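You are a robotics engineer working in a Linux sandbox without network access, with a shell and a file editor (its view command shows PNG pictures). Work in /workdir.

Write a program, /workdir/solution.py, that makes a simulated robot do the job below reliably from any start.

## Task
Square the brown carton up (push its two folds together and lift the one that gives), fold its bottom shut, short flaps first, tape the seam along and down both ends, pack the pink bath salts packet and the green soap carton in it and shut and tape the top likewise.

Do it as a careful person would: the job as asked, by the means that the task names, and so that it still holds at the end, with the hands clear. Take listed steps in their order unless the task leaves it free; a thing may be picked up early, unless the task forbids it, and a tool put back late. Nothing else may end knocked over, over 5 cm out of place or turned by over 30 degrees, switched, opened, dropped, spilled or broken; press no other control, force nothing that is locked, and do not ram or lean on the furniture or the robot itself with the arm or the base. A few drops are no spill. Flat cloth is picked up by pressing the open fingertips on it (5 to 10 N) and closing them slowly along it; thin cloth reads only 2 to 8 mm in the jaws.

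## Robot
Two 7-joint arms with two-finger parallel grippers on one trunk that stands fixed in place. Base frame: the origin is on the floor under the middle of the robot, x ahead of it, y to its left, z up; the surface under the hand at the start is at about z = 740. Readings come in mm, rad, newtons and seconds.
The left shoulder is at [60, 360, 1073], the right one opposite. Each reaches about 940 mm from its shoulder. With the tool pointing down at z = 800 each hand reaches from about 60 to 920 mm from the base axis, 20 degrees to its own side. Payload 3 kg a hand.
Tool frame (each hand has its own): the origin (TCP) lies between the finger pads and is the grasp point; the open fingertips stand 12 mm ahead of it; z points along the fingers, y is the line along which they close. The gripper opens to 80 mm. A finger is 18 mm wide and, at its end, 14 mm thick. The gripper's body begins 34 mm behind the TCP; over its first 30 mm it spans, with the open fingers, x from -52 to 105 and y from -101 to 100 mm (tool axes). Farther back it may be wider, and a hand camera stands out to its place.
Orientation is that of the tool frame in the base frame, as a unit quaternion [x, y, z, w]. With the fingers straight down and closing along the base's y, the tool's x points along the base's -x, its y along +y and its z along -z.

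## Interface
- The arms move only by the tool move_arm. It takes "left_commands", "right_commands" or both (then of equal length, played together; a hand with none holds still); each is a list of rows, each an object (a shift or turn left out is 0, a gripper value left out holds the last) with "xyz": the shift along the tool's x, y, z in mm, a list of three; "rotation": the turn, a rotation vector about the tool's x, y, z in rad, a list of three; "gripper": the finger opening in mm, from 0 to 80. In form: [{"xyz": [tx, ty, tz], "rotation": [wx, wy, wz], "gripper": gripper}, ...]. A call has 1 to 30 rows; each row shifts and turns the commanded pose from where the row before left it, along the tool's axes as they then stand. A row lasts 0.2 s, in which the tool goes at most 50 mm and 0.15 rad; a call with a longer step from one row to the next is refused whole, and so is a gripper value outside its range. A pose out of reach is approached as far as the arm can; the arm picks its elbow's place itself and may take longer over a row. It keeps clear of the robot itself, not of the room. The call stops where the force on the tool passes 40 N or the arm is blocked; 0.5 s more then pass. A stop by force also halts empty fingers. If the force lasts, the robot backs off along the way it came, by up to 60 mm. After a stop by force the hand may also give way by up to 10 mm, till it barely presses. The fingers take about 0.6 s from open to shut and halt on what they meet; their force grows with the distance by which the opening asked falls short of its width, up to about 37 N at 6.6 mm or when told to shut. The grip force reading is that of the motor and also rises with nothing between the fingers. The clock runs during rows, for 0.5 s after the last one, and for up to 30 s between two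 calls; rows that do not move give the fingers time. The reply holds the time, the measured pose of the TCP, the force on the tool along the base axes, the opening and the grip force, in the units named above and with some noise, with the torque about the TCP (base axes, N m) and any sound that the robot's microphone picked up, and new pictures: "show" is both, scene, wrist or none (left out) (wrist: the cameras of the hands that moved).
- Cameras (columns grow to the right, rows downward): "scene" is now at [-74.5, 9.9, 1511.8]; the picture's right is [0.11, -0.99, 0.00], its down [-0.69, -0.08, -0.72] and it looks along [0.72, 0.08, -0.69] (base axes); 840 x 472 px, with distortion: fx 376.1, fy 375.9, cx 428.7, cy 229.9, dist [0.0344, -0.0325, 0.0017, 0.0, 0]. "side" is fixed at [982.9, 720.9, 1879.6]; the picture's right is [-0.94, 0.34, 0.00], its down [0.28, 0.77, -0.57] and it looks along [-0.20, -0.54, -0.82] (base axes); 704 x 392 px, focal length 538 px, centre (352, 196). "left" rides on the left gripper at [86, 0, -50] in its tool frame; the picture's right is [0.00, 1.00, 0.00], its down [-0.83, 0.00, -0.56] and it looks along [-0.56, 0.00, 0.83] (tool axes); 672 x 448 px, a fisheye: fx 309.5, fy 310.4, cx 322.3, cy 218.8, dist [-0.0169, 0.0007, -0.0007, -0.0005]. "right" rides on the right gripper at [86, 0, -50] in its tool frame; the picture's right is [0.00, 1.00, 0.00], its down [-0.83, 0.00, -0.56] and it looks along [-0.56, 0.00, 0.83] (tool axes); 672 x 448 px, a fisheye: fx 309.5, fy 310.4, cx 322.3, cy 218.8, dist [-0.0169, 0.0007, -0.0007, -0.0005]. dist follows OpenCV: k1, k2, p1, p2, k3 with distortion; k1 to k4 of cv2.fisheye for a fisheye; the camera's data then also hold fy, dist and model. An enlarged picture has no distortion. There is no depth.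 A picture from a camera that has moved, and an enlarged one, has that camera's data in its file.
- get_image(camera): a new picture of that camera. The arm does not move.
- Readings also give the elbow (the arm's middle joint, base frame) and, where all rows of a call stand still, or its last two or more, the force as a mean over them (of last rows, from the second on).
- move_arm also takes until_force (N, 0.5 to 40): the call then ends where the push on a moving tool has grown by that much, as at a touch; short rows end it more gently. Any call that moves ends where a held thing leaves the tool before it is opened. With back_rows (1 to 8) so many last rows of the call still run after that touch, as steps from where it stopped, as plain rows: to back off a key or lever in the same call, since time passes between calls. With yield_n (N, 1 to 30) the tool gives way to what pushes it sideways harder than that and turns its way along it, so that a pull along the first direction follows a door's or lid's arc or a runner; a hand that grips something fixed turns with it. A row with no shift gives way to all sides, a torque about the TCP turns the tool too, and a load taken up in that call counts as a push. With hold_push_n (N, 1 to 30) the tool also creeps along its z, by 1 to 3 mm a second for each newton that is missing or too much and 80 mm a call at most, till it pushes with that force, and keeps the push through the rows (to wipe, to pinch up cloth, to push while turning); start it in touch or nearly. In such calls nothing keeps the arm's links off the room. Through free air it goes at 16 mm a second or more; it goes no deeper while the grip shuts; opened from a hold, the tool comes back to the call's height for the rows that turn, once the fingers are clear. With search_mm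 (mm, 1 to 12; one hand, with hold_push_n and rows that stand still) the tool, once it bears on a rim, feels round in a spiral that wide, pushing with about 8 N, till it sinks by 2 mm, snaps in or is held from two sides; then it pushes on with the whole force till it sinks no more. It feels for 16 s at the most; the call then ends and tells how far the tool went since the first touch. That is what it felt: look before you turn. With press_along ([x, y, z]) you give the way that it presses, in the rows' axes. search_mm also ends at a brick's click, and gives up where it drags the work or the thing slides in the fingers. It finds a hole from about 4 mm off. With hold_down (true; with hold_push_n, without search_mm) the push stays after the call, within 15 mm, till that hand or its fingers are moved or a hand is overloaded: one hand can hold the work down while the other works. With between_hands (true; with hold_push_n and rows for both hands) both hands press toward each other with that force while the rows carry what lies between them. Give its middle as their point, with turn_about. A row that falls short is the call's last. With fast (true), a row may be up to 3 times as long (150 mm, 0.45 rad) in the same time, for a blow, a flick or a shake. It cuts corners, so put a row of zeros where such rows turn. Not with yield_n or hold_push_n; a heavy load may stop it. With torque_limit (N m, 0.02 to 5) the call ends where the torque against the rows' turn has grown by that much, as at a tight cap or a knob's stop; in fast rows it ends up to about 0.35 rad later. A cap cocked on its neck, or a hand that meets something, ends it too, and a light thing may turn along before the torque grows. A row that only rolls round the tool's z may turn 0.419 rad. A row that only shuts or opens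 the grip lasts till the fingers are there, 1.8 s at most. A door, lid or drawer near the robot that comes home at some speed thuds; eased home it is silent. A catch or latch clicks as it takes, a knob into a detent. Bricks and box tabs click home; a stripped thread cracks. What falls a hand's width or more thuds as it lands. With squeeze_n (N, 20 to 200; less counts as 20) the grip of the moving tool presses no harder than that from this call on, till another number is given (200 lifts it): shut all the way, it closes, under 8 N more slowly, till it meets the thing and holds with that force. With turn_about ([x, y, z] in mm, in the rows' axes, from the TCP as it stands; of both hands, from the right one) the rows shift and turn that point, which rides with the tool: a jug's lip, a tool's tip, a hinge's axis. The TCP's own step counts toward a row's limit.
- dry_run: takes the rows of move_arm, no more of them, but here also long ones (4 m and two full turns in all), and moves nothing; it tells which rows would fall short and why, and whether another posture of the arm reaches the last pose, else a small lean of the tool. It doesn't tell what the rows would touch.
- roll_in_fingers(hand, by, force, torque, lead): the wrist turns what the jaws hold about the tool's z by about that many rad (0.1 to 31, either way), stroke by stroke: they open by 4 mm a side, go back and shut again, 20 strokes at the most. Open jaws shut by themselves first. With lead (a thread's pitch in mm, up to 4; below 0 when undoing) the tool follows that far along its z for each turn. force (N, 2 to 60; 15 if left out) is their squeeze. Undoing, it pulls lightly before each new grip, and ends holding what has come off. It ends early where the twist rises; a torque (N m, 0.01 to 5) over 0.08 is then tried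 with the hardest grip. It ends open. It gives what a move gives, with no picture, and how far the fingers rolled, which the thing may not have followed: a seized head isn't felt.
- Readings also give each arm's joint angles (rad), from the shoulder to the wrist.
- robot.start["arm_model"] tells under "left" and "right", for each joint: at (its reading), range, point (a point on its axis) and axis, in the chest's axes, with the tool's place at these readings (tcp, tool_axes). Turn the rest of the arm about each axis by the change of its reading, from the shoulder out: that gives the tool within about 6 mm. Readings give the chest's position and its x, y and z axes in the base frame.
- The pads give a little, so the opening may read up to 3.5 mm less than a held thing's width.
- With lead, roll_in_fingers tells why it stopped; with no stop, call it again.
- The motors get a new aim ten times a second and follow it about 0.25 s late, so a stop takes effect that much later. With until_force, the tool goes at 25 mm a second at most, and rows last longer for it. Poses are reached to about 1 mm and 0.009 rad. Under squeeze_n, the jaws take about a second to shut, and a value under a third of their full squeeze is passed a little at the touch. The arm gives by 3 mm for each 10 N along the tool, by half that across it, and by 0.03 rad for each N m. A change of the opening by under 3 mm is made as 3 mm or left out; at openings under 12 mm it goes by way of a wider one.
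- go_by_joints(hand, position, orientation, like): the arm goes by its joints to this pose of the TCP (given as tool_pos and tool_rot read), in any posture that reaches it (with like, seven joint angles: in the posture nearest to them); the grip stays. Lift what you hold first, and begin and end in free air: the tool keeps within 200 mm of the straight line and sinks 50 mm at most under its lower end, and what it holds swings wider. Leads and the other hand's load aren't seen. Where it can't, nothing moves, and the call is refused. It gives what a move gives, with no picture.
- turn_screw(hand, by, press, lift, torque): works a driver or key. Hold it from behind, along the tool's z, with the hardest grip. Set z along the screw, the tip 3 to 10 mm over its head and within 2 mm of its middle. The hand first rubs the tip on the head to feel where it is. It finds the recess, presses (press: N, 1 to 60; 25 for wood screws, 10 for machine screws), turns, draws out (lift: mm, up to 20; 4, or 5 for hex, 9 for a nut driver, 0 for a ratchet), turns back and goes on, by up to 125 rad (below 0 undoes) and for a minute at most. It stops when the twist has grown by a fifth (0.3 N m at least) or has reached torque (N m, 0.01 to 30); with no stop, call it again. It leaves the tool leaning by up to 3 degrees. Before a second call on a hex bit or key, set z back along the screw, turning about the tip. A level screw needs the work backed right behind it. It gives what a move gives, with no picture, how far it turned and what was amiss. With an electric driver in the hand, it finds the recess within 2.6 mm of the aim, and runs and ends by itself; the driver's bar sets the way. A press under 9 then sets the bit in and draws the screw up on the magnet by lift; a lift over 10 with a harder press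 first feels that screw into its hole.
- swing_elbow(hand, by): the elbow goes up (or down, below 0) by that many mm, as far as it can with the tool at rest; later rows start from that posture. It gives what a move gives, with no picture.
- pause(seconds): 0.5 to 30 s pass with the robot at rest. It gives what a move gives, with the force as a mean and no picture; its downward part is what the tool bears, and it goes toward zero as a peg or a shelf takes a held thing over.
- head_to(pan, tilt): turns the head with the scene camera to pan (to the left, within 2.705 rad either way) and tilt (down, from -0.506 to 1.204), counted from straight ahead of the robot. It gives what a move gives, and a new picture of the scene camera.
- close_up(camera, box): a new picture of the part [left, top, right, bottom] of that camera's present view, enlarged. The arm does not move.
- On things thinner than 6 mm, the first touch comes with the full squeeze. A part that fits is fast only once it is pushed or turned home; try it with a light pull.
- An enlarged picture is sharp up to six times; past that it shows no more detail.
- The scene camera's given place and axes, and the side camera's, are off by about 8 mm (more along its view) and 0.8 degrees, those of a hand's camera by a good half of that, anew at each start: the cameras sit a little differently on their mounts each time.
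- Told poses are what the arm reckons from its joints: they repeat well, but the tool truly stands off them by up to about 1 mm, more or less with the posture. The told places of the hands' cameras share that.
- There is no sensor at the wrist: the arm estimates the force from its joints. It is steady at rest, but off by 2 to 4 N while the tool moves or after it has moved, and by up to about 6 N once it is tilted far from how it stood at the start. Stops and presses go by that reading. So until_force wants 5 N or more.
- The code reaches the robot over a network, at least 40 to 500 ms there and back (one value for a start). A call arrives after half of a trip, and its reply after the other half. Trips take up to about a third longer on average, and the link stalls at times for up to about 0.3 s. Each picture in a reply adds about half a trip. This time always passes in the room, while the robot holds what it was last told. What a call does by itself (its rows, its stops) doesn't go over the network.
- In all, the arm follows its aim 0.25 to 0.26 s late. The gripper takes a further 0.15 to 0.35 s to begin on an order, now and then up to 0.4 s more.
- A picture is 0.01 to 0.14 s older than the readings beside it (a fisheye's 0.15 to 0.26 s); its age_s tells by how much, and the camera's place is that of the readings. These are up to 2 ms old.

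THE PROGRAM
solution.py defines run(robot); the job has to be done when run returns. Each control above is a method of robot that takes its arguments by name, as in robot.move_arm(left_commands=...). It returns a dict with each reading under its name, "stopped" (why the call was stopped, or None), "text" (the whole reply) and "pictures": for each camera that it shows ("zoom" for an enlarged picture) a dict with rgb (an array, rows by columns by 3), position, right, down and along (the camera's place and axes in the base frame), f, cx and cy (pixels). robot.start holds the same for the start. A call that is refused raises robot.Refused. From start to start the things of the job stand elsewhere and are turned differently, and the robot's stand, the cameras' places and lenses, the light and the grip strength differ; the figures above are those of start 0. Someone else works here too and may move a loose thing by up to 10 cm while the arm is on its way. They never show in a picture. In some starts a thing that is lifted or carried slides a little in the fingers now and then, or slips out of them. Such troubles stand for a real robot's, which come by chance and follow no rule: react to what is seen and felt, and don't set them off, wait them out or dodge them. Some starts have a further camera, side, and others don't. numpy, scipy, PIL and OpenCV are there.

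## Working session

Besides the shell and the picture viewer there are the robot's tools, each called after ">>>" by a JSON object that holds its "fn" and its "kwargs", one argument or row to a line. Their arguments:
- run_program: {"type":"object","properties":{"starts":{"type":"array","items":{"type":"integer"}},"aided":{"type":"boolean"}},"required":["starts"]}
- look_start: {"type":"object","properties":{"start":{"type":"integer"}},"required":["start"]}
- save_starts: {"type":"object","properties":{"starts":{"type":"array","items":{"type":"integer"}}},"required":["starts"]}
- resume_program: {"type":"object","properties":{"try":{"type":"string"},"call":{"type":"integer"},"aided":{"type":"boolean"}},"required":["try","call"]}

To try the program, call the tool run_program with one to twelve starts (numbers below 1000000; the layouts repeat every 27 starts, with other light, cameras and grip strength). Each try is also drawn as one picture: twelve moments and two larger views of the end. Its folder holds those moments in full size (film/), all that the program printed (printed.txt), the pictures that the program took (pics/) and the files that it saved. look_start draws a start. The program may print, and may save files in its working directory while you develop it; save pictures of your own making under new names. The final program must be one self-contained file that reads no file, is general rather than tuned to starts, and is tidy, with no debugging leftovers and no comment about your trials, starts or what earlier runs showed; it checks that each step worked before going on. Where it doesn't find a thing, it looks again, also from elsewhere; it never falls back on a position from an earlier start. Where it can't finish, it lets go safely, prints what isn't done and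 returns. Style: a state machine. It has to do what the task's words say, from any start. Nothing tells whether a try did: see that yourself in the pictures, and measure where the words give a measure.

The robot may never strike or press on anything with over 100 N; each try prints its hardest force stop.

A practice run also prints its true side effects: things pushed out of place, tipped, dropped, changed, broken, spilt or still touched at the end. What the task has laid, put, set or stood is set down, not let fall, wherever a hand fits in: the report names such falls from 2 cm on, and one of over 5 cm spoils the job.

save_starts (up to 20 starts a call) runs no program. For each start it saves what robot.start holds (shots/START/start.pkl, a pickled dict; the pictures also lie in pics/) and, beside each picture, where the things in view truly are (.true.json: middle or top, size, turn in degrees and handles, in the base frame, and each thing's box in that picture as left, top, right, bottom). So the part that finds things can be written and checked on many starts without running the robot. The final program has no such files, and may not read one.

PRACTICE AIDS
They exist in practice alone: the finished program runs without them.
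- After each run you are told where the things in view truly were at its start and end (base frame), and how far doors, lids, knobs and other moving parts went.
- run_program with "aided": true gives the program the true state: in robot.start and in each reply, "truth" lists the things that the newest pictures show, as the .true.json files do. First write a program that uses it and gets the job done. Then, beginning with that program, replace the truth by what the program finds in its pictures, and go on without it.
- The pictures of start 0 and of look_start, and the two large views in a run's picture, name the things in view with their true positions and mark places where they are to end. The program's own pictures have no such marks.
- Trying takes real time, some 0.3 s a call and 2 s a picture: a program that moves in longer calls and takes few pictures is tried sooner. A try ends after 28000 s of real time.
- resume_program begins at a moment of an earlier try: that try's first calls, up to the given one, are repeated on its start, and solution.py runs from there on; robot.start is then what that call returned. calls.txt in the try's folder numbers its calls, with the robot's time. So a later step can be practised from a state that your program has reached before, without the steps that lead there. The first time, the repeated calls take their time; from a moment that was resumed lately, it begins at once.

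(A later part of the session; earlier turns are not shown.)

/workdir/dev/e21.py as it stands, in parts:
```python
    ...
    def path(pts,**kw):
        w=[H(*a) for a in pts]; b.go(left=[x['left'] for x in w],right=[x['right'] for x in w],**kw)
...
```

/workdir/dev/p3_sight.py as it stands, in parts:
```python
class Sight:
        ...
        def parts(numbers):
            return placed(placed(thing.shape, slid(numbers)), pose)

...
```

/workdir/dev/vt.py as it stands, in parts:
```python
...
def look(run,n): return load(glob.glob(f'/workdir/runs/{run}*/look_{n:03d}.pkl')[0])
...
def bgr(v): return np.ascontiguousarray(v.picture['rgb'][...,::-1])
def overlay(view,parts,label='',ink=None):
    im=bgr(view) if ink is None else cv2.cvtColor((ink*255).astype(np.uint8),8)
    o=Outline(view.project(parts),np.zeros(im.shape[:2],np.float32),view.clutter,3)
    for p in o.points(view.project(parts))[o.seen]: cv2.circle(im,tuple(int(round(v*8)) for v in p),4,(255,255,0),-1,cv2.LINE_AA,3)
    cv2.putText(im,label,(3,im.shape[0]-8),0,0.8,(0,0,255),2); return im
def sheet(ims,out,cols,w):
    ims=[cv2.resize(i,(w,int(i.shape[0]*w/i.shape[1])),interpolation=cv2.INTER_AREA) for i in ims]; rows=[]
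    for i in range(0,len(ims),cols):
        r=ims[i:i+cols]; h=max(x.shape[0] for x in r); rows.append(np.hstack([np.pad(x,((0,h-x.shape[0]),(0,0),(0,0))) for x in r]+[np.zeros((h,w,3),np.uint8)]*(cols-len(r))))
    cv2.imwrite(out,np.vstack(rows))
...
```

```bash
cd /workdir/dev; cat p3_sight.py; cat vt.py
```

```text
class Sight:
    """Finds things with the head camera, which is first put right by looking at the hands."""

    PAN = -0.12
    # Black parts of a hand, in the tool's frame: its camera's housing and a finger pad at full opening.
    HOUSING = block(*[(-11.65, 11.65)] * 3) @ rot(Y, -34).T + vec(93.0, 0, -65.9)
    PAD = rounded((-9.2, 9.2), (40.5, 50.0), (-5.3, 11.3), 1.5)

    def __init__(self, arms):
        self.arms = arms
        self.pan = self.head = self.white = None
        self.error = np.zeros(6)                            # of the head camera's mount
        self.backdrop = np.zeros(PLAN_CELLS, np.float32)    # a plan of what misleads
        self.seen = {}                                      # each thing as it was last seen

    # ---- taking pictures

    def turn_head(self, pan):
        if pan != self.pan:
            self.pan, self.head = pan, self.arms.call('head_to', pan=pan, tilt=0.8)['pictures']['scene']
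        if self.white is None:
            spots = block(np.arange(600, 820, 10), np.arange(-500, 300, 10), (TABLE,))
            columns, rows = View(self.head, 1).project([spots])[0].astype(int).T
            self.white = table_white(self.head['rgb'][rows, columns])

    def close_up(self, camera, box):
        return self.arms.call('close_up', camera=camera, box=[int(v) for v in box])['pictures']['zoom']

    def view(self, parts, margin):
        """An enlarged picture from the head that holds these parts, with a margin in mm."""
        head, points = View(self.head, 1), np.vstack(parts)
        pixels = head.project([points])[0]
        margin = margin * self.head['f'] / np.linalg.norm(points.mean(axis=0) - self.head['position'])
        low, high = pixels.min(axis=0) - margin, pixels.max(axis=0) + margin
        half = np.maximum((high - low) / 2, (90, 50))
        half = np.maximum(half, half[::-1] * (1.2, 0.4))
        size = vec(head.width, head.height)
        middle = np.clip((low + high) / 2, 40, size - 40)
        view = View(self.close_up('scene', np.clip([middle - half, middle + half], 0, size).ravel()), self.white, self.error)
        view.clutter = cv2.warpPerspective(self.backdrop, view.plan_to_picture(), (view.width, view.height))
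        return view

    def overview(self):
        return self.view([block((430, 1300), (-760, 560), (TABLE,))], 0)

    def hand_view(self, hand, pose, box):
        """An enlarged picture from a parked hand, which goes to this pose for it."""
        self.arms.swing(FROM_ABOVE, **{hand: backed(pose, 60)}, opening=80)
        self.arms.go(**{hand: pose}, rest=3)
        picture = self.close_up(hand, box)
        self.arms.go(**{hand: backed(pose, 60)})
        self.arms.park(hand)
        return View(picture, table_white(picture['rgb'][::4, ::4].reshape(-1, 3)))

    # ---- getting to know the room

    def calibrate(self):
        """Shows the hands to the head camera, and fits how that sits on its mount."""
        shots = []
        for middle, apart in ((vec(560, -110, 850), 130), (vec(700, -110, 850), 70), (vec(640, -110, 950), 110)):
            self.arms.swing(FROM_SIDE, opening=80, rest=2, **{
                hand: (middle - inward * apart, pitched(inward, 20)) for hand, inward in zip(HANDS, (-Y, Y))})
            marks = [mark for pose in map(self.arms.pose, HANDS)
                     for mark in placed([self.HOUSING, self.PAD * (1, np.sign(pose[1][0, 1]), 1)], pose)]
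            shots.append((self.view([block(*zip(middle - (0, 195, 0), middle + (0, 195, 130)))], 30), marks))
        self.arms.park()
        views = [view for view, _ in shots]
        inks = [view.ink('black') for view in views]

        def drawn(error):
            return [view.project(marks, error) for view, marks in shots]

        reach = 110
        scores = sum(cv2.matchTemplate(np.pad(ink * 2 - 1, reach, constant_values=-1).astype(np.float32),
                                       draw(parts, ink.shape).astype(np.float32), cv2.TM_CCORR)
                     for ink, parts in zip(inks, drawn(np.zeros(6))))
        down, right = np.array(np.unravel_index(np.argmax(scores), scores.shape)) - reach
        turn = np.degrees(vec(down, -right, 0)) / np.mean([view.picture['f'] for view in views])
        error, match = fit(drawn, views, inks, (0, 0, 0, *turn), (8, 8, 8, 1, 1, 1), (24, 16, 12, 8, 5, 3, 3))
        if match < 0.6:
            raise Trouble('the hands were not recognised in the pictures')
        self.error = error

    def survey(self):
        """Finds the things of the job and the free part of the table."""
        self.turn_head(self.PAN)
        self.backdrop[:] = 0
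        self.calibrate()
        wide = self.overview()
        near = wide.brightening([[(x, y, TABLE) for x in range(340, 660, 3)] for y in range(-250, 330, 10)])[0] + 20
        left = wide.brightening([[(near + x, y, TABLE) for y in range(680, 300, -3)] for x in range(10, 250, 10)])[1]
        x, y = PLAN_CORNER[:, None, None] + 2 * np.indices(PLAN_CELLS)
        self.backdrop[(x < near - 30) | (y > left + 10)] = 1
        middle = near + 200, -100
        anywhere = {'carton': Carton(*middle, ACROSS), 'gun': Gun(*middle, 0),
                    **{name: Packet(*middle, 0, size) for name, size in PACKETS.items()}}
        for name, thing in anywhere.items():
            wide = wide.without(self.find(name, thing, known=False).parts())
        strange = np.float32((wide.ink('carton') > 0.4) & (wide.clutter == 0))
        strange = cv2.warpPerspective(strange, np.linalg.inv(wide.plan_to_picture()), PLAN_CELLS)
        self.backdrop = np.maximum(self.backdrop, cv2.dilate(strange, np.ones((3, 3))))
        behind = (cv2.erode(strange, np.ones((3, 3))) > 0.5) & (x > near + 250) & (abs(y + 30) < 280)
        return Room(near, x[behind].min(initial=1100) - 45, left)

    # ---- finding things

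    def find(self, name, thing, known=True):
        """Looks for a thing where it should be, then all over the table, then from elsewhere."""
        for view, guess in self.leads(name, thing, known):
            found, match = self.match(name, view, guess)
            if match < (0.75 if name == 'carton' else 0.95):
                others = [self.match(name, view, lie) for lie in guess.lies() if lie != guess]
                found, match = max([(found, match), *others], key=lambda result: result[1] + 0.1 * (result[0] is found))
            if match > 0.5 and view.holds(found.parts()) and 350 < found.x < 1150 and abs(found.y) < 850:
                self.seen[name] = found
                return found
        raise Trouble(f'the {name} was not found')

    def leads(self, name, thing, known):
        """Pictures in which the thing may be, each with a guess at its place."""
        def plain(view):
            return view.without([part for other in {'carton', 'gun'} & set(self.seen) - {name} for part in self.seen[other].parts()])

        def spotted(view):
            turns = range(-180, 180, 10) if name == 'gun' else range(-90, 90, 10)
            x, y, _ = view.ground(vec(view.width, view.height) / 2, TABLE)
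            guesses = [replace(lie, x=x, y=y, yaw=thing.yaw + turn) for lie in (thing.lies() if known else [thing]) for turn in turns]
            return search(plain(view), view.ink(name), guesses, 900)

        self.turn_head(self.PAN)
        if known:
            yield plain(self.view(thing.parts(), 50)), thing
        for pan in (self.PAN, self.PAN + 0.4, self.PAN - 0.4):
            self.turn_head(pan)
            guess = spotted(self.overview())
            yield plain(self.view(guess.parts(), 50)), guess
        for hand, y in (('left', 150), ('right', -400)):
            if self.arms.is_parked(hand):
                view = self.hand_view(hand, (vec(600, y, 1120), frame(-Z, -X)), (110, 40, 540, 360))
                yield plain(view), spotted(view)

    @staticmethod
    def refine(view, ink, thing, **spreads):
        """Fits a thing's place, and further fields given with their uncertainty. Returns it and the match."""
        spreads = {'x': 10, 'y': 10, 'yaw': 6, **spreads}
        sizes = [np.size(getattr(thing, name)) for name in spreads]

        def built(numbers):
            values = np.split(numbers, np.cumsum(sizes)[:-1])
            return replace(thing, **{name: tuple(v) if len(v) > 1 else v[0] for name, v in zip(spreads, values)})

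        numbers, match = fit(lambda n: [view.project(built(n).parts())], [view.without(thing.shiny())], [ink],
                             np.hstack([getattr(thing, name) for name in spreads]),
                             np.repeat(list(spreads.values()), sizes))
        return built(numbers), match

    def match(self, name, view, guess):
        """The thing near the guess that fits the picture best, and the share of its outline that fits."""
        ink = view.ink(name)
        turns = {'carton': range(-24, 25, 6), 'gun': range(-180, 180, 8)}.get(name, range(-90, 90, 10))
        guesses = [replace(guess, yaw=guess.yaw + turn) for turn in turns]
        if name == 'carton' and guess.lie == 'lying':
            guesses = [replace(g, corner=corner) for g in guesses for corner in range(8, 105, 8)]
        thing = search(view, ink, guesses, 130)
        thing = search(view, ink, [replace(thing, yaw=thing.yaw + turn) for turn in (-3, 0, 3)], 15)
        if name != 'carton' or thing.lie == 'flat':
            return self.refine(view, ink, thing)
        if thing.lie == 'lying':
            return self.refine(view, ink, thing, corner=10)
        carton, _ = self.refine(view, ink, thing, corner=2, long=10, short=10)
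        votes = view.votes(ink, 0.5)
        per_degree = (view.picture['f'] / 2000) ** 2 * 2
        for pair in ('long', 'short'):
            for i, likely in enumerate(getattr(guess, pair)):
                def bent(angle):
                    return replace(carton, **{pair: tuple(angle if k == i else a for k, a in enumerate(getattr(carton, pair)))})

                carton = bent(max((likely, *range(-40, 91, 5)), key=lambda angle: (
                    (view.cover(bent(angle).parts(), 0.5) * votes).sum() - per_degree * abs(angle - likely))))
        return self.refine(view, ink, carton, corner=2, long=5, short=5)

    def glimpse(self, carton, hidden):
        """The carton, where it has shifted a little and these parts hide some of it."""
        view = self.view(carton.parts(), 30).without(hidden)
        found, match = self.refine(view, view.ink('carton'), carton)
        return found if match > 0.6 else carton

    def in_hand(self, hand, name, thing, hold, spread):
        """A held thing's pose in the tool's frame. It may have slid along the pads and tilted between them."""
        place, axes = pose = self.arms.pose(hand)

        def slid(numbers):
            tilt = rot(Y, numbers[2])
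            return tilt @ hold[0] + vec(numbers[0], 0, numbers[1]), tilt @ hold[1]

        def parts(numbers):
            return placed(placed(thing.shape, slid(numbers)), pose)

        view = self.view(parts((0, 0, 0)), 50).without(placed(hand_parts(self.arms.opening(hand)), pose))
        ink = view.ink(name)
        votes = view.votes(ink, 0.25)
        rough = max(block(range(-20, 21, 10), range(0, 31, 10), range(-30, 31, 10)),
                    key=lambda numbers: (view.cover(parts(numbers), 0.25) * votes).sum())
        results = [fit(lambda n: [view.project(parts(n))], [view], [ink], start, spread)
                   for start in [(0, 0, 0), *np.diag(spread) * 2, *np.diag(spread) * -2, rough]]
        numbers, match = max(results, key=lambda result: result[1] + 0.1 * (result is results[0]))
        if match < 0.4:
            raise Trouble(f'the {name} is not seen in the hand as it should be')
        return slid(numbers)

    # ---- checking the work

    def lies_inside(self, name, carton):
        """Whether a packet's colour shows through the carton's open top."""
        mouth = [placed([block((-END, END), (-SIDE, SIDE), (0,))], (carton.at(z=carton.crease), rot(Z, carton.yaw)))[0]]
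        view = self.view(carton.parts(), 30)
        scale = view.picture['f'] / np.linalg.norm(carton.at() - view.camera()[0])
        return (view.ink(name) * view.cover(mouth)).sum() / scale ** 2 > 400

    @staticmethod
    def tape_length(view, start, way, sideways, length):
        """How far tape runs, unbroken, on both sides of a line: it differs from the board beside it."""
        runs = np.arange(4, length, 2)
        colours = {aside: np.log(sample(view.colour, view.project([start + np.outer(runs, way) + sideways * aside])[0][None])[0] + 0.03)
                   for aside in (-45, -9, 9, 45)}
        changes = [(colours[aside] - (colours[-45] + colours[45]) / 2).T for aside in (-9, 9)]
        bare = [(r - g) / 0.05 + np.maximum(b, 0) / 0.3 < 1 for r, g, b in changes]
        broken = np.convolve(bare[0] | bare[1], np.ones(4), 'valid') == 4
        return float(runs[np.argmax(broken)] if broken.any() else length)

    def tape(self, box):
        """The length of the tape down the near end, along the seam, and down the far end."""
        head = self.view(box.parts(), 30)
        pose = box.at(END + 5, z=box.lid + 69), pitched(box.along, 75)
        hand = self.hand_view('right', pose, (170, 140, 480, 360))
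        hand.error, _ = fit(lambda error: [hand.project(box.parts(), error)], [hand.without(placed(hand_parts(80)[2:], pose))],
                            [hand.ink('carton')], np.zeros(6), (4, 4, 4, 0.5, 0.5, 0.5), (40, 30, 20, 12, 8, 5))
        near, far = box.at(-END, z=box.lid), box.at(END, z=box.lid)
        return (self.tape_length(head, near, -Z, box.across, 90),
                self.tape_length(head, near, box.along, box.across, 2 * END - 4),
                self.tape_length(hand, far, -Z, box.across, 90))
# offline vision helpers
import pickle,glob,json,numpy as np,cv2,os,zlib
G={}
for f in ('p1_base.py','p2_things.py','p3a_fit.py','p3_sight.py'): exec(open('/workdir/dev/'+f).read(),G)
globals().update({k:v for k,v in G.items() if not k.startswith('__')})
np.set_printoptions(precision=2,suppress=True,linewidth=200)
ld=lambda v:G[v[1]](**v[2]) if isinstance(v,tuple) and len(v)==3 and isinstance(v[0],str) and v[0]=='@' else {k:ld(x) for k,x in v.items()} if isinstance(v,dict) else v
def load(f):
    d=pickle.load(open(f,'rb')); vs=[]
    for p in d['views']:
        v=View(dict(p['pic'],rgb=cv2.imdecode(np.frombuffer(p['pic']['rgb'],np.uint8),1)),p['white'],p['error']); v.clutter=cv2.imdecode(np.frombuffer(p['clutter'],np.uint8),0).astype(np.float32)/255; vs.append(v)
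    d.update(views=vs,file=f,n=int(f[-7:-4]),args=[ld(a) for a in d['args']],res=ld(d['res']),true=ld(d['true'])); return d
def look(run,n): return load(glob.glob(f'/workdir/runs/{run}*/look_{n:03d}.pkl')[0])
def looks(run,ok=lambda d:True):
    for f in sorted(glob.glob(f'/workdir/runs/{run}*/look_*.pkl')):
        d=pickle.load(open(f,'rb')); d.update(file=f,n=int(f[-7:-4]),args=[ld(a) for a in d['args']],res=ld(d['res']),true=ld(d['true']))
        if ok(d): yield load(f)
def state(run,n): return ld(pickle.loads(zlib.decompress(open(glob.glob(f'/workdir/runs/{run}*/state_{n:03d}.pkl')[0],'rb').read())))
def pose(d,h): return vec(*d['readings'][h+'_tool_pos']),Rotation.from_quat(d['readings'][h+'_tool_rot']).as_matrix()
def bgr(v): return np.ascontiguousarray(v.picture['rgb'][...,::-1])
def overlay(view,parts,label='',ink=None):
    im=bgr(view) if ink is None else cv2.cvtColor((ink*255).astype(np.uint8),8)
    o=Outline(view.project(parts),np.zeros(im.shape[:2],np.float32),view.clutter,3)
    for p in o.points(view.project(parts))[o.seen]: cv2.circle(im,tuple(int(round(v*8)) for v in p),4,(255,255,0),-1,cv2.LINE_AA,3)
    cv2.putText(im,label,(3,im.shape[0]-8),0,0.8,(0,0,255),2); return im
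def sheet(ims,out,cols,w):
    ims=[cv2.resize(i,(w,int(i.shape[0]*w/i.shape[1])),interpolation=cv2.INTER_AREA) for i in ims]; rows=[]
    for i in range(0,len(ims),cols):
        r=ims[i:i+cols]; h=max(x.shape[0] for x in r); rows.append(np.hstack([np.pad(x,((0,h-x.shape[0]),(0,0),(0,0))) for x in r]+[np.zeros((h,w,3),np.uint8)]*(cols-len(r))))
    cv2.imwrite(out,np.vstack(rows))
def arm_models():
    S=pickle.load(open('/workdir/shots/0/start.pkl','rb')); return {h:Kinematics(S['arm_model'][h],np.array(S['chest position']),np.eye(3)) for h in HANDS}
```

```bash
cd /workdir/dev; cat p2_things.py; ls ../runs | tail -15; ls ../runs/077_start72 | head -50
```

```text
# ---------------------------------------------------------------- the things of the job

def block(xs, ys, zs):
    return np.array([(x, y, z) for x in xs for y in ys for z in zs], float)


def cylinder(x, y, radius, zs):
    return np.array([(x + radius * cos(a), y + radius * sin(a), z) for a in range(0, 360, 15) for z in zs])


def rounded(xs, ys, zs, by):
    """A block with its edges taken off."""
    inner = [np.array(span) + (by, -by) for span in (xs, ys, zs)]
    return np.vstack([block(xs, *inner[1:]), block(inner[0], ys, inner[2]), block(*inner[:2], zs)])


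def hand_parts(opening):
    """A hand's body, its camera and its fingers, in the tool's frame."""
    return [block((-25, 31), (-101, 101), (-110, -34)), block((31, 113), (-13, 13), (-85, -47)),
            *(block((-9, 9), (side * opening / 2, side * (opening / 2 + 14)), (-34, FINGERTIP)) for side in (-1, 1))]


@dataclass(frozen=True)
class Thing:
    """Something on the table: its middle and the heading of its long axis."""
    x: float
    y: float
    yaw: float

    @property
    def along(self):
        return heading(self.yaw)

    @property
    def across(self):
        return heading(self.yaw + 90)

    def at(self, along=0.0, across=0.0, z=TABLE):
        return vec(self.x, self.y, z) + self.along * along + self.across * across

    def apart(self, other):
        return np.hypot(self.x - other.x, self.y - other.y)

    def is_at(self, spot, distance, angle):
        return self.apart(spot) < distance and abs(wrap(self.yaw - spot.yaw)) < angle

    def moved(self, to):
        return replace(self, x=to.x, y=to.y, yaw=to.yaw)

    def shiny(self):
        """Parts whose colour tells nothing."""
        return []

    def covers(self):
        """Those of them that hide some of the rest."""
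        return []


@dataclass(frozen=True)
class Carton(Thing):
    """lie: 'flat', 'lying' (opened, on a long wall), 'down' (bottom up) or 'up'.

    The flap angles are those of the upper flaps, inward from upright: the long ones on the
    side of -across and +across, the short ones at the end of -along and +along.
    """
    lie: str = 'flat'
    corner: float = 90.0
    long: tuple = (0.0, 0.0)
    short: tuple = (0.0, 0.0)

    @property
    def crease(self):
        """Height of the upper edge of the walls."""
        return TABLE + HEIGHT + (FLAP if self.lie == 'down' else BOARD / 2)

    @property
    def lid(self):
        """Height of the upper flaps' outside when they are shut."""
        return self.crease + BOARD / 2

    def parts(self):
        """Its walls and flaps, each as the corners of a block."""
        corner = 2 if self.lie == 'flat' else self.corner
        if self.lie in ('flat', 'lying'):
            middle, axis = self.at(z=TABLE + BOARD + WIDTH / 2 * sin(corner)), -self.across
        else:
            middle, axis = self.at(z=self.crease - HEIGHT / 2), Z
        lengthways = self.along * LENGTH
        crossways = (self.along * cos(corner) + np.cross(axis, self.along) * sin(corner)) * WIDTH
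        walls = [(-crossways, lengthways, 0), (crossways, lengthways, 0),
                 (-lengthways, crossways, BOARD), (lengthways, crossways, BOARD)]
        parts = []
        for (offset, span, sunk), angle in zip(walls, (*self.long, *self.short)):
            hinge, half, thick = unit(span), np.linalg.norm(span) / 2, (-BOARD / 2, BOARD / 2)
            outward = unit(offset - hinge * (offset @ hinge))
            centre = middle + (offset + outward * BOARD) / 2
            parts.append(block((-half, half), (-HEIGHT / 2, HEIGHT / 2), thick) @ [hinge, axis, outward] + centre)
            for up, bent in ((axis, angle), (-axis, 90 if self.lie == 'up' else 0)):
                axes = [hinge, up * cos(bent) - outward * sin(bent), up * sin(bent) + outward * cos(bent)]
                parts.append(block((3 - half, half - 3), (0, FLAP), thick) @ axes + centre + up * (HEIGHT / 2 - sunk))
        return parts

    def lies(self):
        return ([Carton(self.x, self.y, self.yaw, lie) for lie in ('flat', 'lying')]
                + [replace(self, lie=lie, corner=90) for lie in ('down', 'up')])

    def bulk(self):
        """A block round it, with room for spread flaps."""
        if self.lie in ('flat', 'lying'):
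            return Packet(self.x, self.y, self.yaw, (LENGTH + WIDTH, HEIGHT + 2 * FLAP, 8 if self.lie == 'flat' else WIDTH))
        return Packet(self.x, self.y, self.yaw, (2 * END + 2 * FLAP * sin(-min(*self.short, 0)),
                                                 2 * SIDE + 2 * FLAP * sin(-min(*self.long, 0)), self.crease + FLAP - TABLE))


@dataclass(frozen=True)
class Packet(Thing):
    size: tuple = (0.0, 0.0, 0.0)       # along, across and up, as it lies

    @property
    def pose(self):
        return self.at(z=TABLE + self.size[2] / 2), rot(Z, self.yaw)

    @property
    def shape(self):
        return [block(*[(-side / 2, side / 2) for side in self.size])]

    def parts(self):
        return placed(self.shape, self.pose)

    def lies(self):
        short, middle, long = sorted(self.size)
        return [replace(self, size=size) for size in ((long, middle, short), (long, short, middle), (middle, short, long))]

    def distance(self, points):
        place, axes = self.pose
        return np.linalg.norm(np.maximum(np.abs((points - place) @ axes) - vec(*self.size) / 2, 0), axis=1).min()


@dataclass(frozen=True)
class Gun(Thing):
    plate_up: bool = False

    shape = [rounded((-153, -24), (-28, -7), (-15, 16), 2.7),       # handle
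             cylinder(35, 10.5, 54.5, (-24.5, 24.5)),               # roll
             cylinder(*GUN_ROLLER[:2], ROLLER_RADIUS, (-24, 25)),
             np.array([(x, y, z) for x, y in ((83.5, 35), (130.5, -56.5)) for z in (-24, 24)])]     # tape
    plate = np.array([(x, y, -26) for x, y in ((-34, -33), (-34, 25), (68, 25), (150, -44), (146, -56))], float)

    @property
    def pose(self):
        side = -1 if self.plate_up else 1
        return self.at(z=TABLE + GUN_MIDDLE), np.column_stack([self.along, self.across * side, Z * side])

    def parts(self):
        return placed(self.shape, self.pose)

    def shiny(self):
        return placed([self.plate], self.pose)

    def covers(self):
        return self.shiny() if self.plate_up else []

    def lies(self):
        return [replace(self, plate_up=up) for up in (False, True)]


@dataclass(frozen=True)
class Room:
    """The free part of the table: x of its near edge and of what stands behind, y of its left end."""
    near: float
    far: float
    left: float
074_start55
075_start55
076_start55
077_start55
077_start60
077_start67
077_start68
077_start69
077_start70
077_start71
077_start72
077_start73
077_start74
077_start75
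077_start76
calls.txt
film
film.png
log.txt
look_010.pkl
look_014.pkl
look_017.pkl
look_020.pkl
look_023.pkl
look_025.pkl
look_040.pkl
look_042.pkl
look_056.pkl
look_058.pkl
look_060.pkl
look_068.pkl
look_084.pkl
look_094.pkl
look_103.pkl
look_105.pkl
look_114.pkl
look_123.pkl
look_125.pkl
look_132.pkl
look_134.pkl
look_146.pkl
look_170.pkl
look_173.pkl
look_175.pkl
look_183.pkl
look_185.pkl
look_207.pkl
look_209.pkl
look_211.pkl
look_213.pkl
look_221.pkl
look_223.pkl
look_245.pkl
look_247.pkl
look_249.pkl
look_251.pkl
look_259.pkl
look_261.pkl
look_283.pkl
look_285.pkl
look_287.pkl
look_289.pkl
look_297.pkl
look_299.pkl
look_321.pkl
```

```bash
cd /workdir/dev; cat dbg.py; sed -n 1,400p ../runs/077_start72/log.txt | grep -n "" | sed -n 25,75p | cut -c1-220
```

```text
# ---- dev hooks
import pickle,base64,time,zlib
np.set_printoptions(precision=1,suppress=True,linewidth=200)
TRUTH={}; N=[0,0]; ARMS=[None]; JOB=[None]; PICS=[]; LOG=open('log.txt','w'); VERBOSE=set(); STATE=['']; AIDED=[False]
def log(*a): print('  ',*a,file=LOG,flush=True)
def f0(v): return ','.join('%.0f'%x for x in v)
def fmt(c):
    s='%.0f,%.0f y%.1f'%(c.x,c.y,c.yaw)
    return s+(' %s c%.0f L%s S%s'%(c.lie,c.corner,f0(c.long),f0(c.short)) if isinstance(c,Carton) else ' '+f0(c.size) if isinstance(c,Packet) else ' PLATE UP'*c.plate_up)
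def true_carton(e):
    T={n[13:]:t for n,t in TRUTH.items() if n.startswith('brown carton')}
    new=lambda n:n in T and T[n]['n']==N[1]
    if not new(''): return None
    t=T['']; c=vec(*t['centre']); yaw=e.yaw+wrap(t['yaw']-e.yaw,180)
    corner=next((T[n]['now'] if n!='back wall' else 180-T[n]['now'] for n in('left wall','right wall','back wall') if new(n)),90)
    if e.lie=='flat': c=c+heading(t['yaw'])*75; return replace(e,x=c[0],y=c[1],yaw=t['yaw'])
    if e.lie=='lying': c=c+heading(t['yaw'])*75*cos(corner); return replace(e,x=c[0],y=c[1],yaw=yaw,corner=corner)
    o=next((n for n in('back wall','left wall','right wall','inside') if new(n)),None); w=heading(yaw+90)
    if o is None: return None
    w=w*np.sign((vec(*T[o].get('centre',T[o].get('top')))-c)@w)
    ex=heading(t['yaw']); c=c+w*76.75+ex*75*cos(corner); r=replace(e,x=c[0],y=c[1],yaw=yaw,corner=corner)
    L,S=[-99,-99],[-99,-99]
    for n in('front','back','left','right'):
        k=n+(' bottom flap' if e.lie=='down' else ' top flap')
        if new(k):
            d=vec(*T[k]['centre'])-r.at()
            if n in('front','back'): L[int(d@r.across>0)]=T[k]['now']
            else: S[int(d@r.along>0)]=T[k]['now']
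    return replace(r,long=tuple(L),short=tuple(S))
def note(r):
    if r.get('pictures') and 'zoom' not in r['pictures'] and r.get('truth'):
        N[1]+=1; AIDED[0]=True
        for t in r['truth']: TRUTH[t['name']]=dict(t,n=N[1])
_call=Arms.call
def call(self,control,**a):
    r=_call(self,control,**a); N[0]+=1; note(r)
    if control=='go_by_joints': log('rejoint',a['hand'])
    if control=='move_arm':
        F=lambda h:vec(*self.readings[h+'_force']); big=max(np.linalg.norm(F(h)) for h in HANDS)
        if STATE[0] in VERBOSE or big>22 or r['stopped']:
            line=['#%d'%N[0],*[f"{h[0].upper()}{f0(self.pose(h)[0])} F{f0(F(h))} o{self.opening(h):.0f}" for h in HANDS if h+'_commands' in a],(r['stopped'] or '')[:95]]
            if not(STATE[0] in VERBOSE and AIDED[0] and JOB[0].carton): log(*line)
        if STATE[0] in VERBOSE and AIDED[0] and JOB[0].carton:
            note(_call(self,'get_image',camera='scene')); N[0]+=1; t=TRUTH['brown carton']; b=JOB[0].carton; g=TRUTH.get('red tape gun'); ro=''
            if JOB[0].gun_hold: ro='roller %s'%JOB[0].roller_place()+' Fr '+f0(F('right')@rot(Z,b.yaw))
            log(*line,'| box',f0(t['centre']),t['yaw'],'' if t['n']==N[1] else 'old',ro)
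        for l in r['text'].split('\n'):
            if 'out of reach' in l or 'sound' in l.lower() or 'clear of' in l: log('#%d'%N[0],l[:170])
    return r
Arms.call=call
def pack_view(v): return dict(pic=dict(v.picture,rgb=cv2.imencode('.png',np.ascontiguousarray(v.picture['rgb']))[1].tobytes()),error=v.error,clutter=cv2.imencode('.png',(v.clutter*255).astype(np.uint8))[1].tobytes(),white=v.white)
_vi=View.__init__
def vi(s,picture,white,*a):
    _vi(s,picture,white,*a); s.white=white
    if not np.isscalar(white): PICS.append(s)
View.__init__=vi
_wo=View.without
def wo(s,parts):
    v=_wo(s,parts)
    if s in PICS and not getattr(s,'done',0): v.done=1; PICS[PICS.index(s)]=v
    return v
View.without=wo
ld=lambda v:globals()[v[1]](**v[2]) if isinstance(v,tuple) and len(v)==3 and isinstance(v[0],str) and v[0]=='@' else {k:ld(x) for k,x in v.items()} if isinstance(v,dict) else v
sv=lambda v:('@',type(v).__name__,vars(v)) if hasattr(v,'__dataclass_fields__') else {k:sv(x) for k,x in v.items()} if isinstance(v,dict) else v
def keep(kind,args,res,true=None):
    pickle.dump(dict(kind=kind,args=[sv(a) for a in args],res=sv(res),true=sv(true),views=[pack_view(v) for v in PICS],readings={k:v for k,v in ARMS[0].readings.items() if k not in('pictures','truth','text')}),open('look_%03d.pkl'%N[0],'wb')); PICS.clear()
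Q=[]; _fit=fit
def fit(*a,**k):
    r=_fit(*a,**k); Q.append(r[1]); return r
def hook(name):
    fn=getattr(Sight,name)
    def w(s,*a,**k):
        Q.clear(); r=None
        try:
            r=fn(s,*a,**k); return r
        finally:
            true=None; q='q%.2f'%max(Q) if Q else ''
            if r is None and name!='calibrate': log(name,'FAILED',str(a[:1])[:12],q)
            elif name in('find','glimpse'):
                nm=a[0] if name=='find' else 'carton'; d=''
                if AIDED[0] and name=='glimpse' or AIDED[0] and TRUE[0]:
                    s.arms.call('get_image',camera='scene')
                    t=next((t for n,t in TRUTH.items() if n.startswith({'gun':'red'}.get(nm,nm)) and t['n']==N[1]),None)
                    true=true_carton(r) if nm=='carton' else t and replace(r,x=t['centre'][0],y=t['centre'][1],yaw=t['yaw'])
                    if true: d='| d %.1f,%.1f,%.1f'%(r.x-true.x,r.y-true.y,wrap(r.yaw-true.yaw,180))+(' '+fmt(true).split(' ',3)[-1] if nm=='carton' and r.lie!='flat' else '')
                log('#%d'%N[0],name,nm,fmt(r),q,'views%d'%len(PICS) if len(PICS)>1 else '',d)
            elif name=='in_hand': log('#%d'%N[0],name,a[1],r[0]-a[3][0],np.degrees(Rotation.from_matrix(r[1]@a[3][1].T).as_rotvec()[1]).round(1),q)
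            elif name=='calibrate': log(name,s.error,q)
            else: log('#%d'%N[0],name,r)
            keep(name,a,r,true)
    setattr(Sight,name,w)
TRUE=[True]; STOPR=[False]
for n_ in('find','glimpse','in_hand','calibrate','survey','lies_inside','tape'): hook(n_)
def snap(name,parts=None,margin=60):
    j=JOB[0]; v=j.sight.view(parts or j.carton.parts(),margin); cv2.imwrite('snap_%s.png'%name,np.ascontiguousarray(v.picture['rgb'][...,::-1])); PICS.clear()
def dev_run(robot,resume=None,stop=None):
    if resume:
        d=pickle.loads(zlib.decompress(base64.b64decode(resume))); robot.start.update({k:v for k,v in d['start'].items() if k not in robot.start})
    job=Job(robot); ARMS[0]=job.arms; JOB[0]=job; note(robot.start); state='survey'
    if resume:
        vars(job).update(ld(d['job'])); vars(job.sight).update(ld(d['sight'])); state={'tape':'tape_far_end'}.get(d['state'],d['state']); N[0]=d['n']
        job.arms.call('pause',seconds=0.5); job.sight.pan=None; job.sight.turn_head(Sight.PAN)
    def wrapstate(name):
        fn=getattr(job,name)
        def w():
            if name==stop or (stop and name=="recover" and STOPR[0]): return None
            STATE[0]=name; print('%s #%d t%.0f'%(name,N[0],job.arms.readings['time']),file=LOG,flush=True)
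            open('state_%03d.pkl'%N[0],'wb').write(zlib.compress(pickle.dumps(dict(state=name,n=N[0],job=sv({k:v for k,v in vars(job).items() if k not in('arms','sight') and not callable(v)}),sight=sv({k:v for k,v in vars(job.sight).items() if k not in('arms','head')}),
                start={k:robot.start[k] for k in('arm_model','chest position','chest axes')}))))
            try: return fn()
            except Trouble as t:
                import traceback; print('TROUBLE',t,'#%d'%N[0],[f'{f.name}:{f.lineno}' for f in traceback.extract_tb(t.__traceback__)[1:4]],file=LOG,flush=True); raise
        setattr(job,name,w)
    for n in 'survey clear_space place_flat square stand_up fold_short fold_long take_gun tape_far_end tape_seam tape_near_end cut_tape return_gun turn_over open_long open_short pack repack check_tape tidy_up flip_gun recover'.split():
        if hasattr(job,n): wrapstate(n)
    job.run(state); print('END #%d t%.0f'%(N[0],job.arms.readings['time']),file=LOG,flush=True)
25:   rejoint right
26:   #84 find carton 561,-116 y-94.1 lying c89 L0,0 S0,0 q0.98  | d 1.1,-0.5,-0.1 c90 L0,0 S0,0
27:stand_up #84 t142
28:fold_short #92 t166
29:   #94 find carton 623,-76 y-89.8 down c92 L0,2 S7,0 q0.97  | d 2.3,3.5,0.2 c90 L-99,-99 S-99,-99
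30:   #103 find carton 623,-76 y-90.4 down c90 L-1,3 S85,85 q0.94  | d 2.5,-1.0,-0.4 c90 L-99,-99 S-99,-99
31:fold_long #103 t189
32:   #105 find carton 623,-76 y-90.4 down c89 L-2,3 S85,85 q0.93  | d 2.5,-1.1,-0.4 c90 L-99,-99 S-99,-99
33:   #114 find carton 683,-80 y-19.4 down c87 L-3,0 S85,85 q0.95  | d 5.1,-0.7,0.6 c90 L-99,-99 S-99,-99
34:   #123 find carton 686,-74 y-18.9 down c87 L44,46 S85,84 q0.97  | d 4.0,-1.7,0.1 c90 L-99,-99 S-99,-99
35:take_gun #123 t237
36:   #125 find gun 625,-537 y14.4 q0.90  | d 1.0,0.4,0.4
37:tape_far_end #130 t250
38:   #132 in_hand gun [ 2.5  0.  -0.4] -0.0 q0.78
39:   #134 find carton 686,-74 y-18.9 down c87 L44,46 S85,84 q0.99  | d 0.9,-0.6,0.1 c88 L42,44 S91,91
40:tape_seam #141 t280
41:   #146 glimpse carton 680,-94 y-17.3 down c87 L90,90 S90,90 q0.78  | d 0.4,-0.2,0.7 c87 L88,90 S91,91
42:tape_near_end #151 t303
43:cut_tape #153 t309
44:return_gun #158 t321
45:   #160 R595,-561,771 F1,1,-2 o22 stopped in row 10 (right hand): the force on the tool changed by as much as was asked; the comm
46:check_tape #163 t339
47:   #170 find carton 739,-113 y-56.1 down c97 L56,34 S48,28 q0.95 views5 | d 29.9,-9.5,82.9 c90 L-99,-99 S-99,-99
48:   #173 find gun 628,-535 y14.2 q0.93  | d 0.7,0.7,0.2
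49:take_gun #173 t347
50:   #175 find gun 628,-535 y14.3 q0.95  | d 0.7,0.7,0.3
51:tape_far_end #180 t361
52:   #183 in_hand gun [ 3.4  0.  -0.1] 0.2 q0.93
53:   #185 find carton 741,-112 y-55.2 down c96 L60,46 S47,28 q0.67  | d 31.4,-9.7,83.8 c89 L51,-5 S91,92
54:TROUBLE the roller does not meet the lid #195 ['tape_far_end:1403']
55:recover #195 t397
56:return_gun #199 t407
57:   #207 find carton 736,-105 y-56.5 down c96 L65,49 S50,30 q0.70  | d 36.2,-9.3,83.5 c90 L-99,-99 S-99,-99
58:check_tape #207 t425
59:   #209 find carton 736,-105 y-56.5 down c96 L64,49 S50,30 q0.69  | d 36.2,-9.1,83.5 c90 L-99,-99 S-99,-99
60:   #211 find gun 625,-537 y14.4 q0.90  | d 0.3,0.5,0.4
61:take_gun #211 t425
62:   #213 find gun 625,-536 y14.4 q0.91  | d 0.3,0.5,0.4
63:tape_far_end #218 t442
64:   #221 in_hand gun [ 3.1  0.  -0.4] -0.1 q0.94
65:   #223 find carton 736,-105 y-56.4 down c96 L64,49 S50,30 q0.69  | d 34.9,-10.1,83.6 c89 L53,-5 S92,90
66:TROUBLE the roller does not meet the lid #233 ['tape_far_end:1403']
67:recover #233 t480
68:return_gun #237 t490
69:   #245 find carton 733,-99 y-56.1 down c95 L65,49 S50,30 q0.68  | d 36.5,-9.6,84.9 c90 L-99,-99 S-99,-99
70:check_tape #245 t508
71:   #247 find carton 733,-99 y-56.1 down c95 L64,49 S50,30 q0.69  | d 36.6,-9.7,84.9 c90 L-99,-99 S-99,-99
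72:   #249 find gun 625,-537 y14.1 q0.91  | d 0.3,0.5,0.1
73:take_gun #249 t508
74:   #251 find gun 625,-536 y14.1 q0.94  | d 0.3,0.5,0.1
75:tape_far_end #256 t525
```

```bash
cd /workdir/dev; cat > /tmp/v1.py <<'E'
import sys; sys.path.insert(0,'/workdir/dev')
from vt import *
ims=[]
for n in (134,146,170,175):
    d=look('077_start72',n)
    v=d['views'][-1]
    r=d['res']
    print(n,d['args'][:1],r,d['true'])
    ims.append(overlay(v,r.parts(),str(n)) if hasattr(r,'parts') else bgr(v))
sheet(ims,'/tmp/a.png',2,640)
E
python3 /tmp/v1.py
```

```text
134 ['carton'] Carton(x=np.float64(685.9573968964896), y=np.float64(-74.13801804347531), yaw=np.float64(-18.850092588313508), lie='down', corner=np.float64(87.07424174875732), long=(np.float64(43.53550539212972), np.float64(45.54619221058582)), short=(np.float64(84.84197654145123), np.float64(83.92058732995264))) Carton(x=np.float64(685.0805764303508), y=np.float64(-73.49653058098376), yaw=np.float64(-18.999999999999993), lie='down', corner=87.5, long=(42.3, 44.3), short=(91.3, 91.3))
146 [Carton(x=np.float64(685.9573968964896), y=np.float64(-74.13801804347531), yaw=np.float64(-18.850092588313508), lie='down', corner=np.float64(87.07424174875732), long=(90, 90), short=(90, 90))] Carton(x=np.float64(680.3433209069334), y=np.float64(-94.25394934314862), yaw=np.float64(-17.262774767975824), lie='down', corner=np.float64(87.07424174875732), long=(90, 90), short=(90, 90)) Carton(x=np.float64(679.9527617276982), y=np.float64(-94.05775744291459), yaw=np.float64(-17.999999999999996), lie='down', corner=87.4, long=(88.0, 90.3), short=(91.3, 91.3))
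170 ['carton'] Carton(x=np.float64(738.57052486953), y=np.float64(-112.57760553461264), yaw=np.float64(-56.14400087871108), lie='down', corner=np.float64(96.78191030293273), long=(np.float64(56.36158272524051), np.float64(33.684781128578145)), short=(np.float64(47.7444547622361), np.float64(27.665196489342296))) Carton(x=np.float64(708.6474695249785), y=np.float64(-103.07603971790225), yaw=np.float64(-139.0), lie='down', corner=90, long=(-99, -99), short=(-99, -99))
175 ['gun'] Gun(x=np.float64(627.6623065047321), y=np.float64(-535.3084278860679), yaw=np.float64(14.256259613194217), plate_up=False) Gun(x=627.0, y=-536.0, yaw=14.0, plate_up=False)
```

View /tmp/a.png

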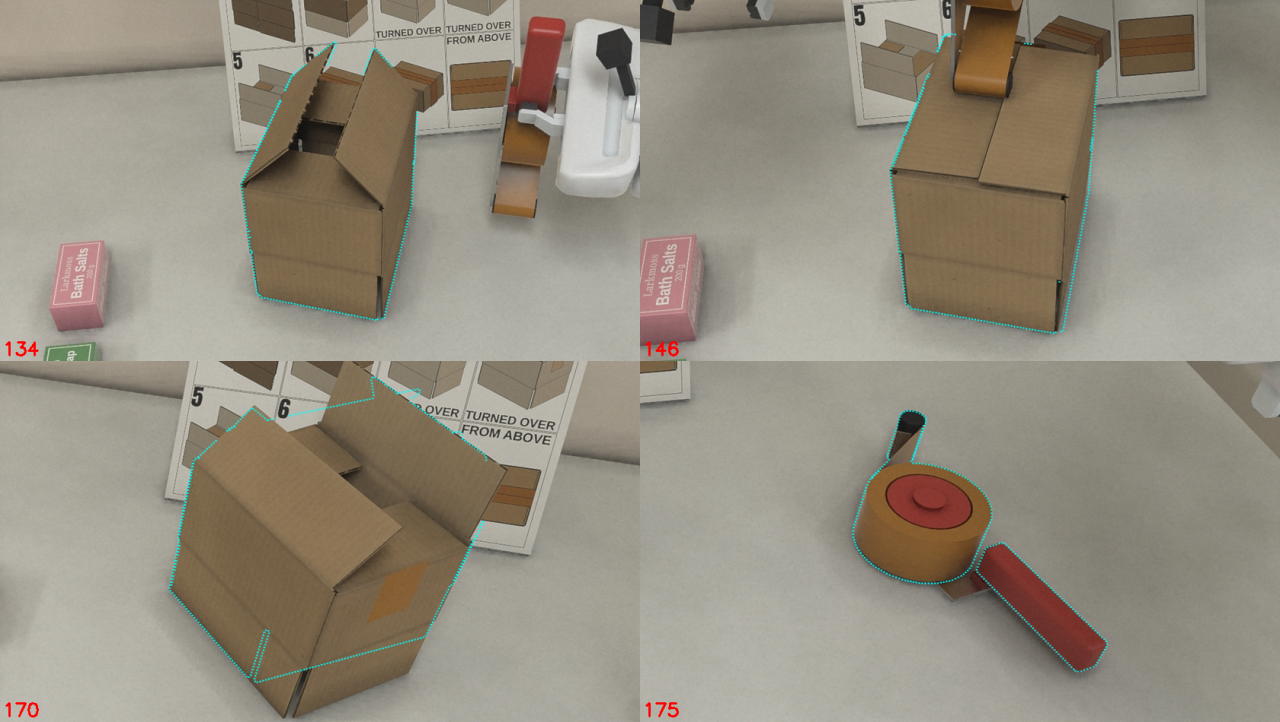

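```bash
cd /workdir/dev; cat build.py; cat x9.py; sed -n 128,170p ../runs/077_start72/calls.txt | cut -c1-150
```

```text
#!/usr/bin/env python3
# build.py [dev|final] [v=state,state] [r=RUN:CALL] [stop=state] [x=extra.py]
import sys,base64,glob,py_compile
mode=sys.argv[1]; o=dict(a.split('=') for a in sys.argv[2:]); R=lambda f:open('/workdir/dev/'+f).read()
s=R('p1_base.py')+R('p2_things.py')+R('p3a_fit.py')+R('p3_sight.py')+R('p4_job.py')
if mode=='final': s+='\n\ndef run(robot):\n    Job(robot).run()\n'
else:
    s+=R('dbg.py')+(R(o['x']) if 'x' in o else ''); res=None
    if 'r' in o:
        run,c=o['r'].split(':'); res=base64.b64encode(open(glob.glob(f'/workdir/runs/{run}*/**/state_{int(c):03d}.pkl',recursive=True)[0],'rb').read()).decode()
    s+=f"\nVERBOSE.update({o.get('v','').split(',')!r})\ndef run(robot): dev_run(robot,{res!r},{o.get('stop')!r})\n"
open('/workdir/solution.py','w').write(s); py_compile.compile('/workdir/solution.py',doraise=True)

_tg=Job.take_gun
def tg(self):
    arms=self.arms
    for x,z,reps in ((-40,-3,3),(-40,0,3),(-36,-3,3),(-36,0,3),(-40,-6,2)):
      for _ in range(reps):
        GUN_GRASP[0],GUN_GRASP[2]=x,z
        try:
            _tg(self); arms.call('pause',seconds=1); T=vec(*arms.readings['right_wrist_torque'])@arms.pose('right')[1]
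            note(_call(arms,'get_image',camera='scene')); h=TRUTH['red tape gun']['centre'][2]
            arms.swing(FROM_SIDE, self.gun_and_hand(), right=self.beside_carton(-50), step=30, turn=0.11, rest=2)
            log('VAR',x,z,'lifted',h,T.round(2).tolist(),arms.readings['right_grip_force'])
            self.gun_hold=self.sight.in_hand('right','gun',self.gun,self.gun_hold,(5,4,4)); self.return_gun()
        except Trouble as t: log('VAR',x,z,t); self.let_go()
Job.take_gun=tg
128 246.2 s move_arm
129 248.1 s move_arm
130 250.3 s move_arm
131 257.1 s move_arm
132 257.3 s close_up
133 257.9 s close_up
134 258.5 s get_image
135 262.4 s move_arm
136 263.5 s move_arm
137 266.1 s move_arm
138 269.8 s move_arm
139 273.0 s move_arm
140 278.1 s move_arm
141 279.6 s move_arm
142 282.2 s move_arm
143 284.6 s move_arm
144 286.6 s move_arm
145 286.8 s close_up
146 287.3 s get_image
147 292.0 s move_arm
148 296.4 s move_arm
149 300.1 s move_arm
150 301.3 s move_arm
151 303.3 s move_arm
152 306.0 s move_arm
153 309.4 s move_arm
154 312.6 s move_arm
155 314.8 s move_arm
156 316.1 s move_arm
157 319.7 s move_arm
158 321.4 s move_arm
159 328.2 s move_arm
160 331.3 s move_arm
161 333.1 s move_arm
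162 334.9 s move_arm
163 338.7 s move_arm
164 339.0 s close_up
165 340.5 s close_up
166 341.2 s close_up
167 343.1 s head_to
168 343.5 s close_up
169 344.0 s close_up
170 345.4 s get_image
```

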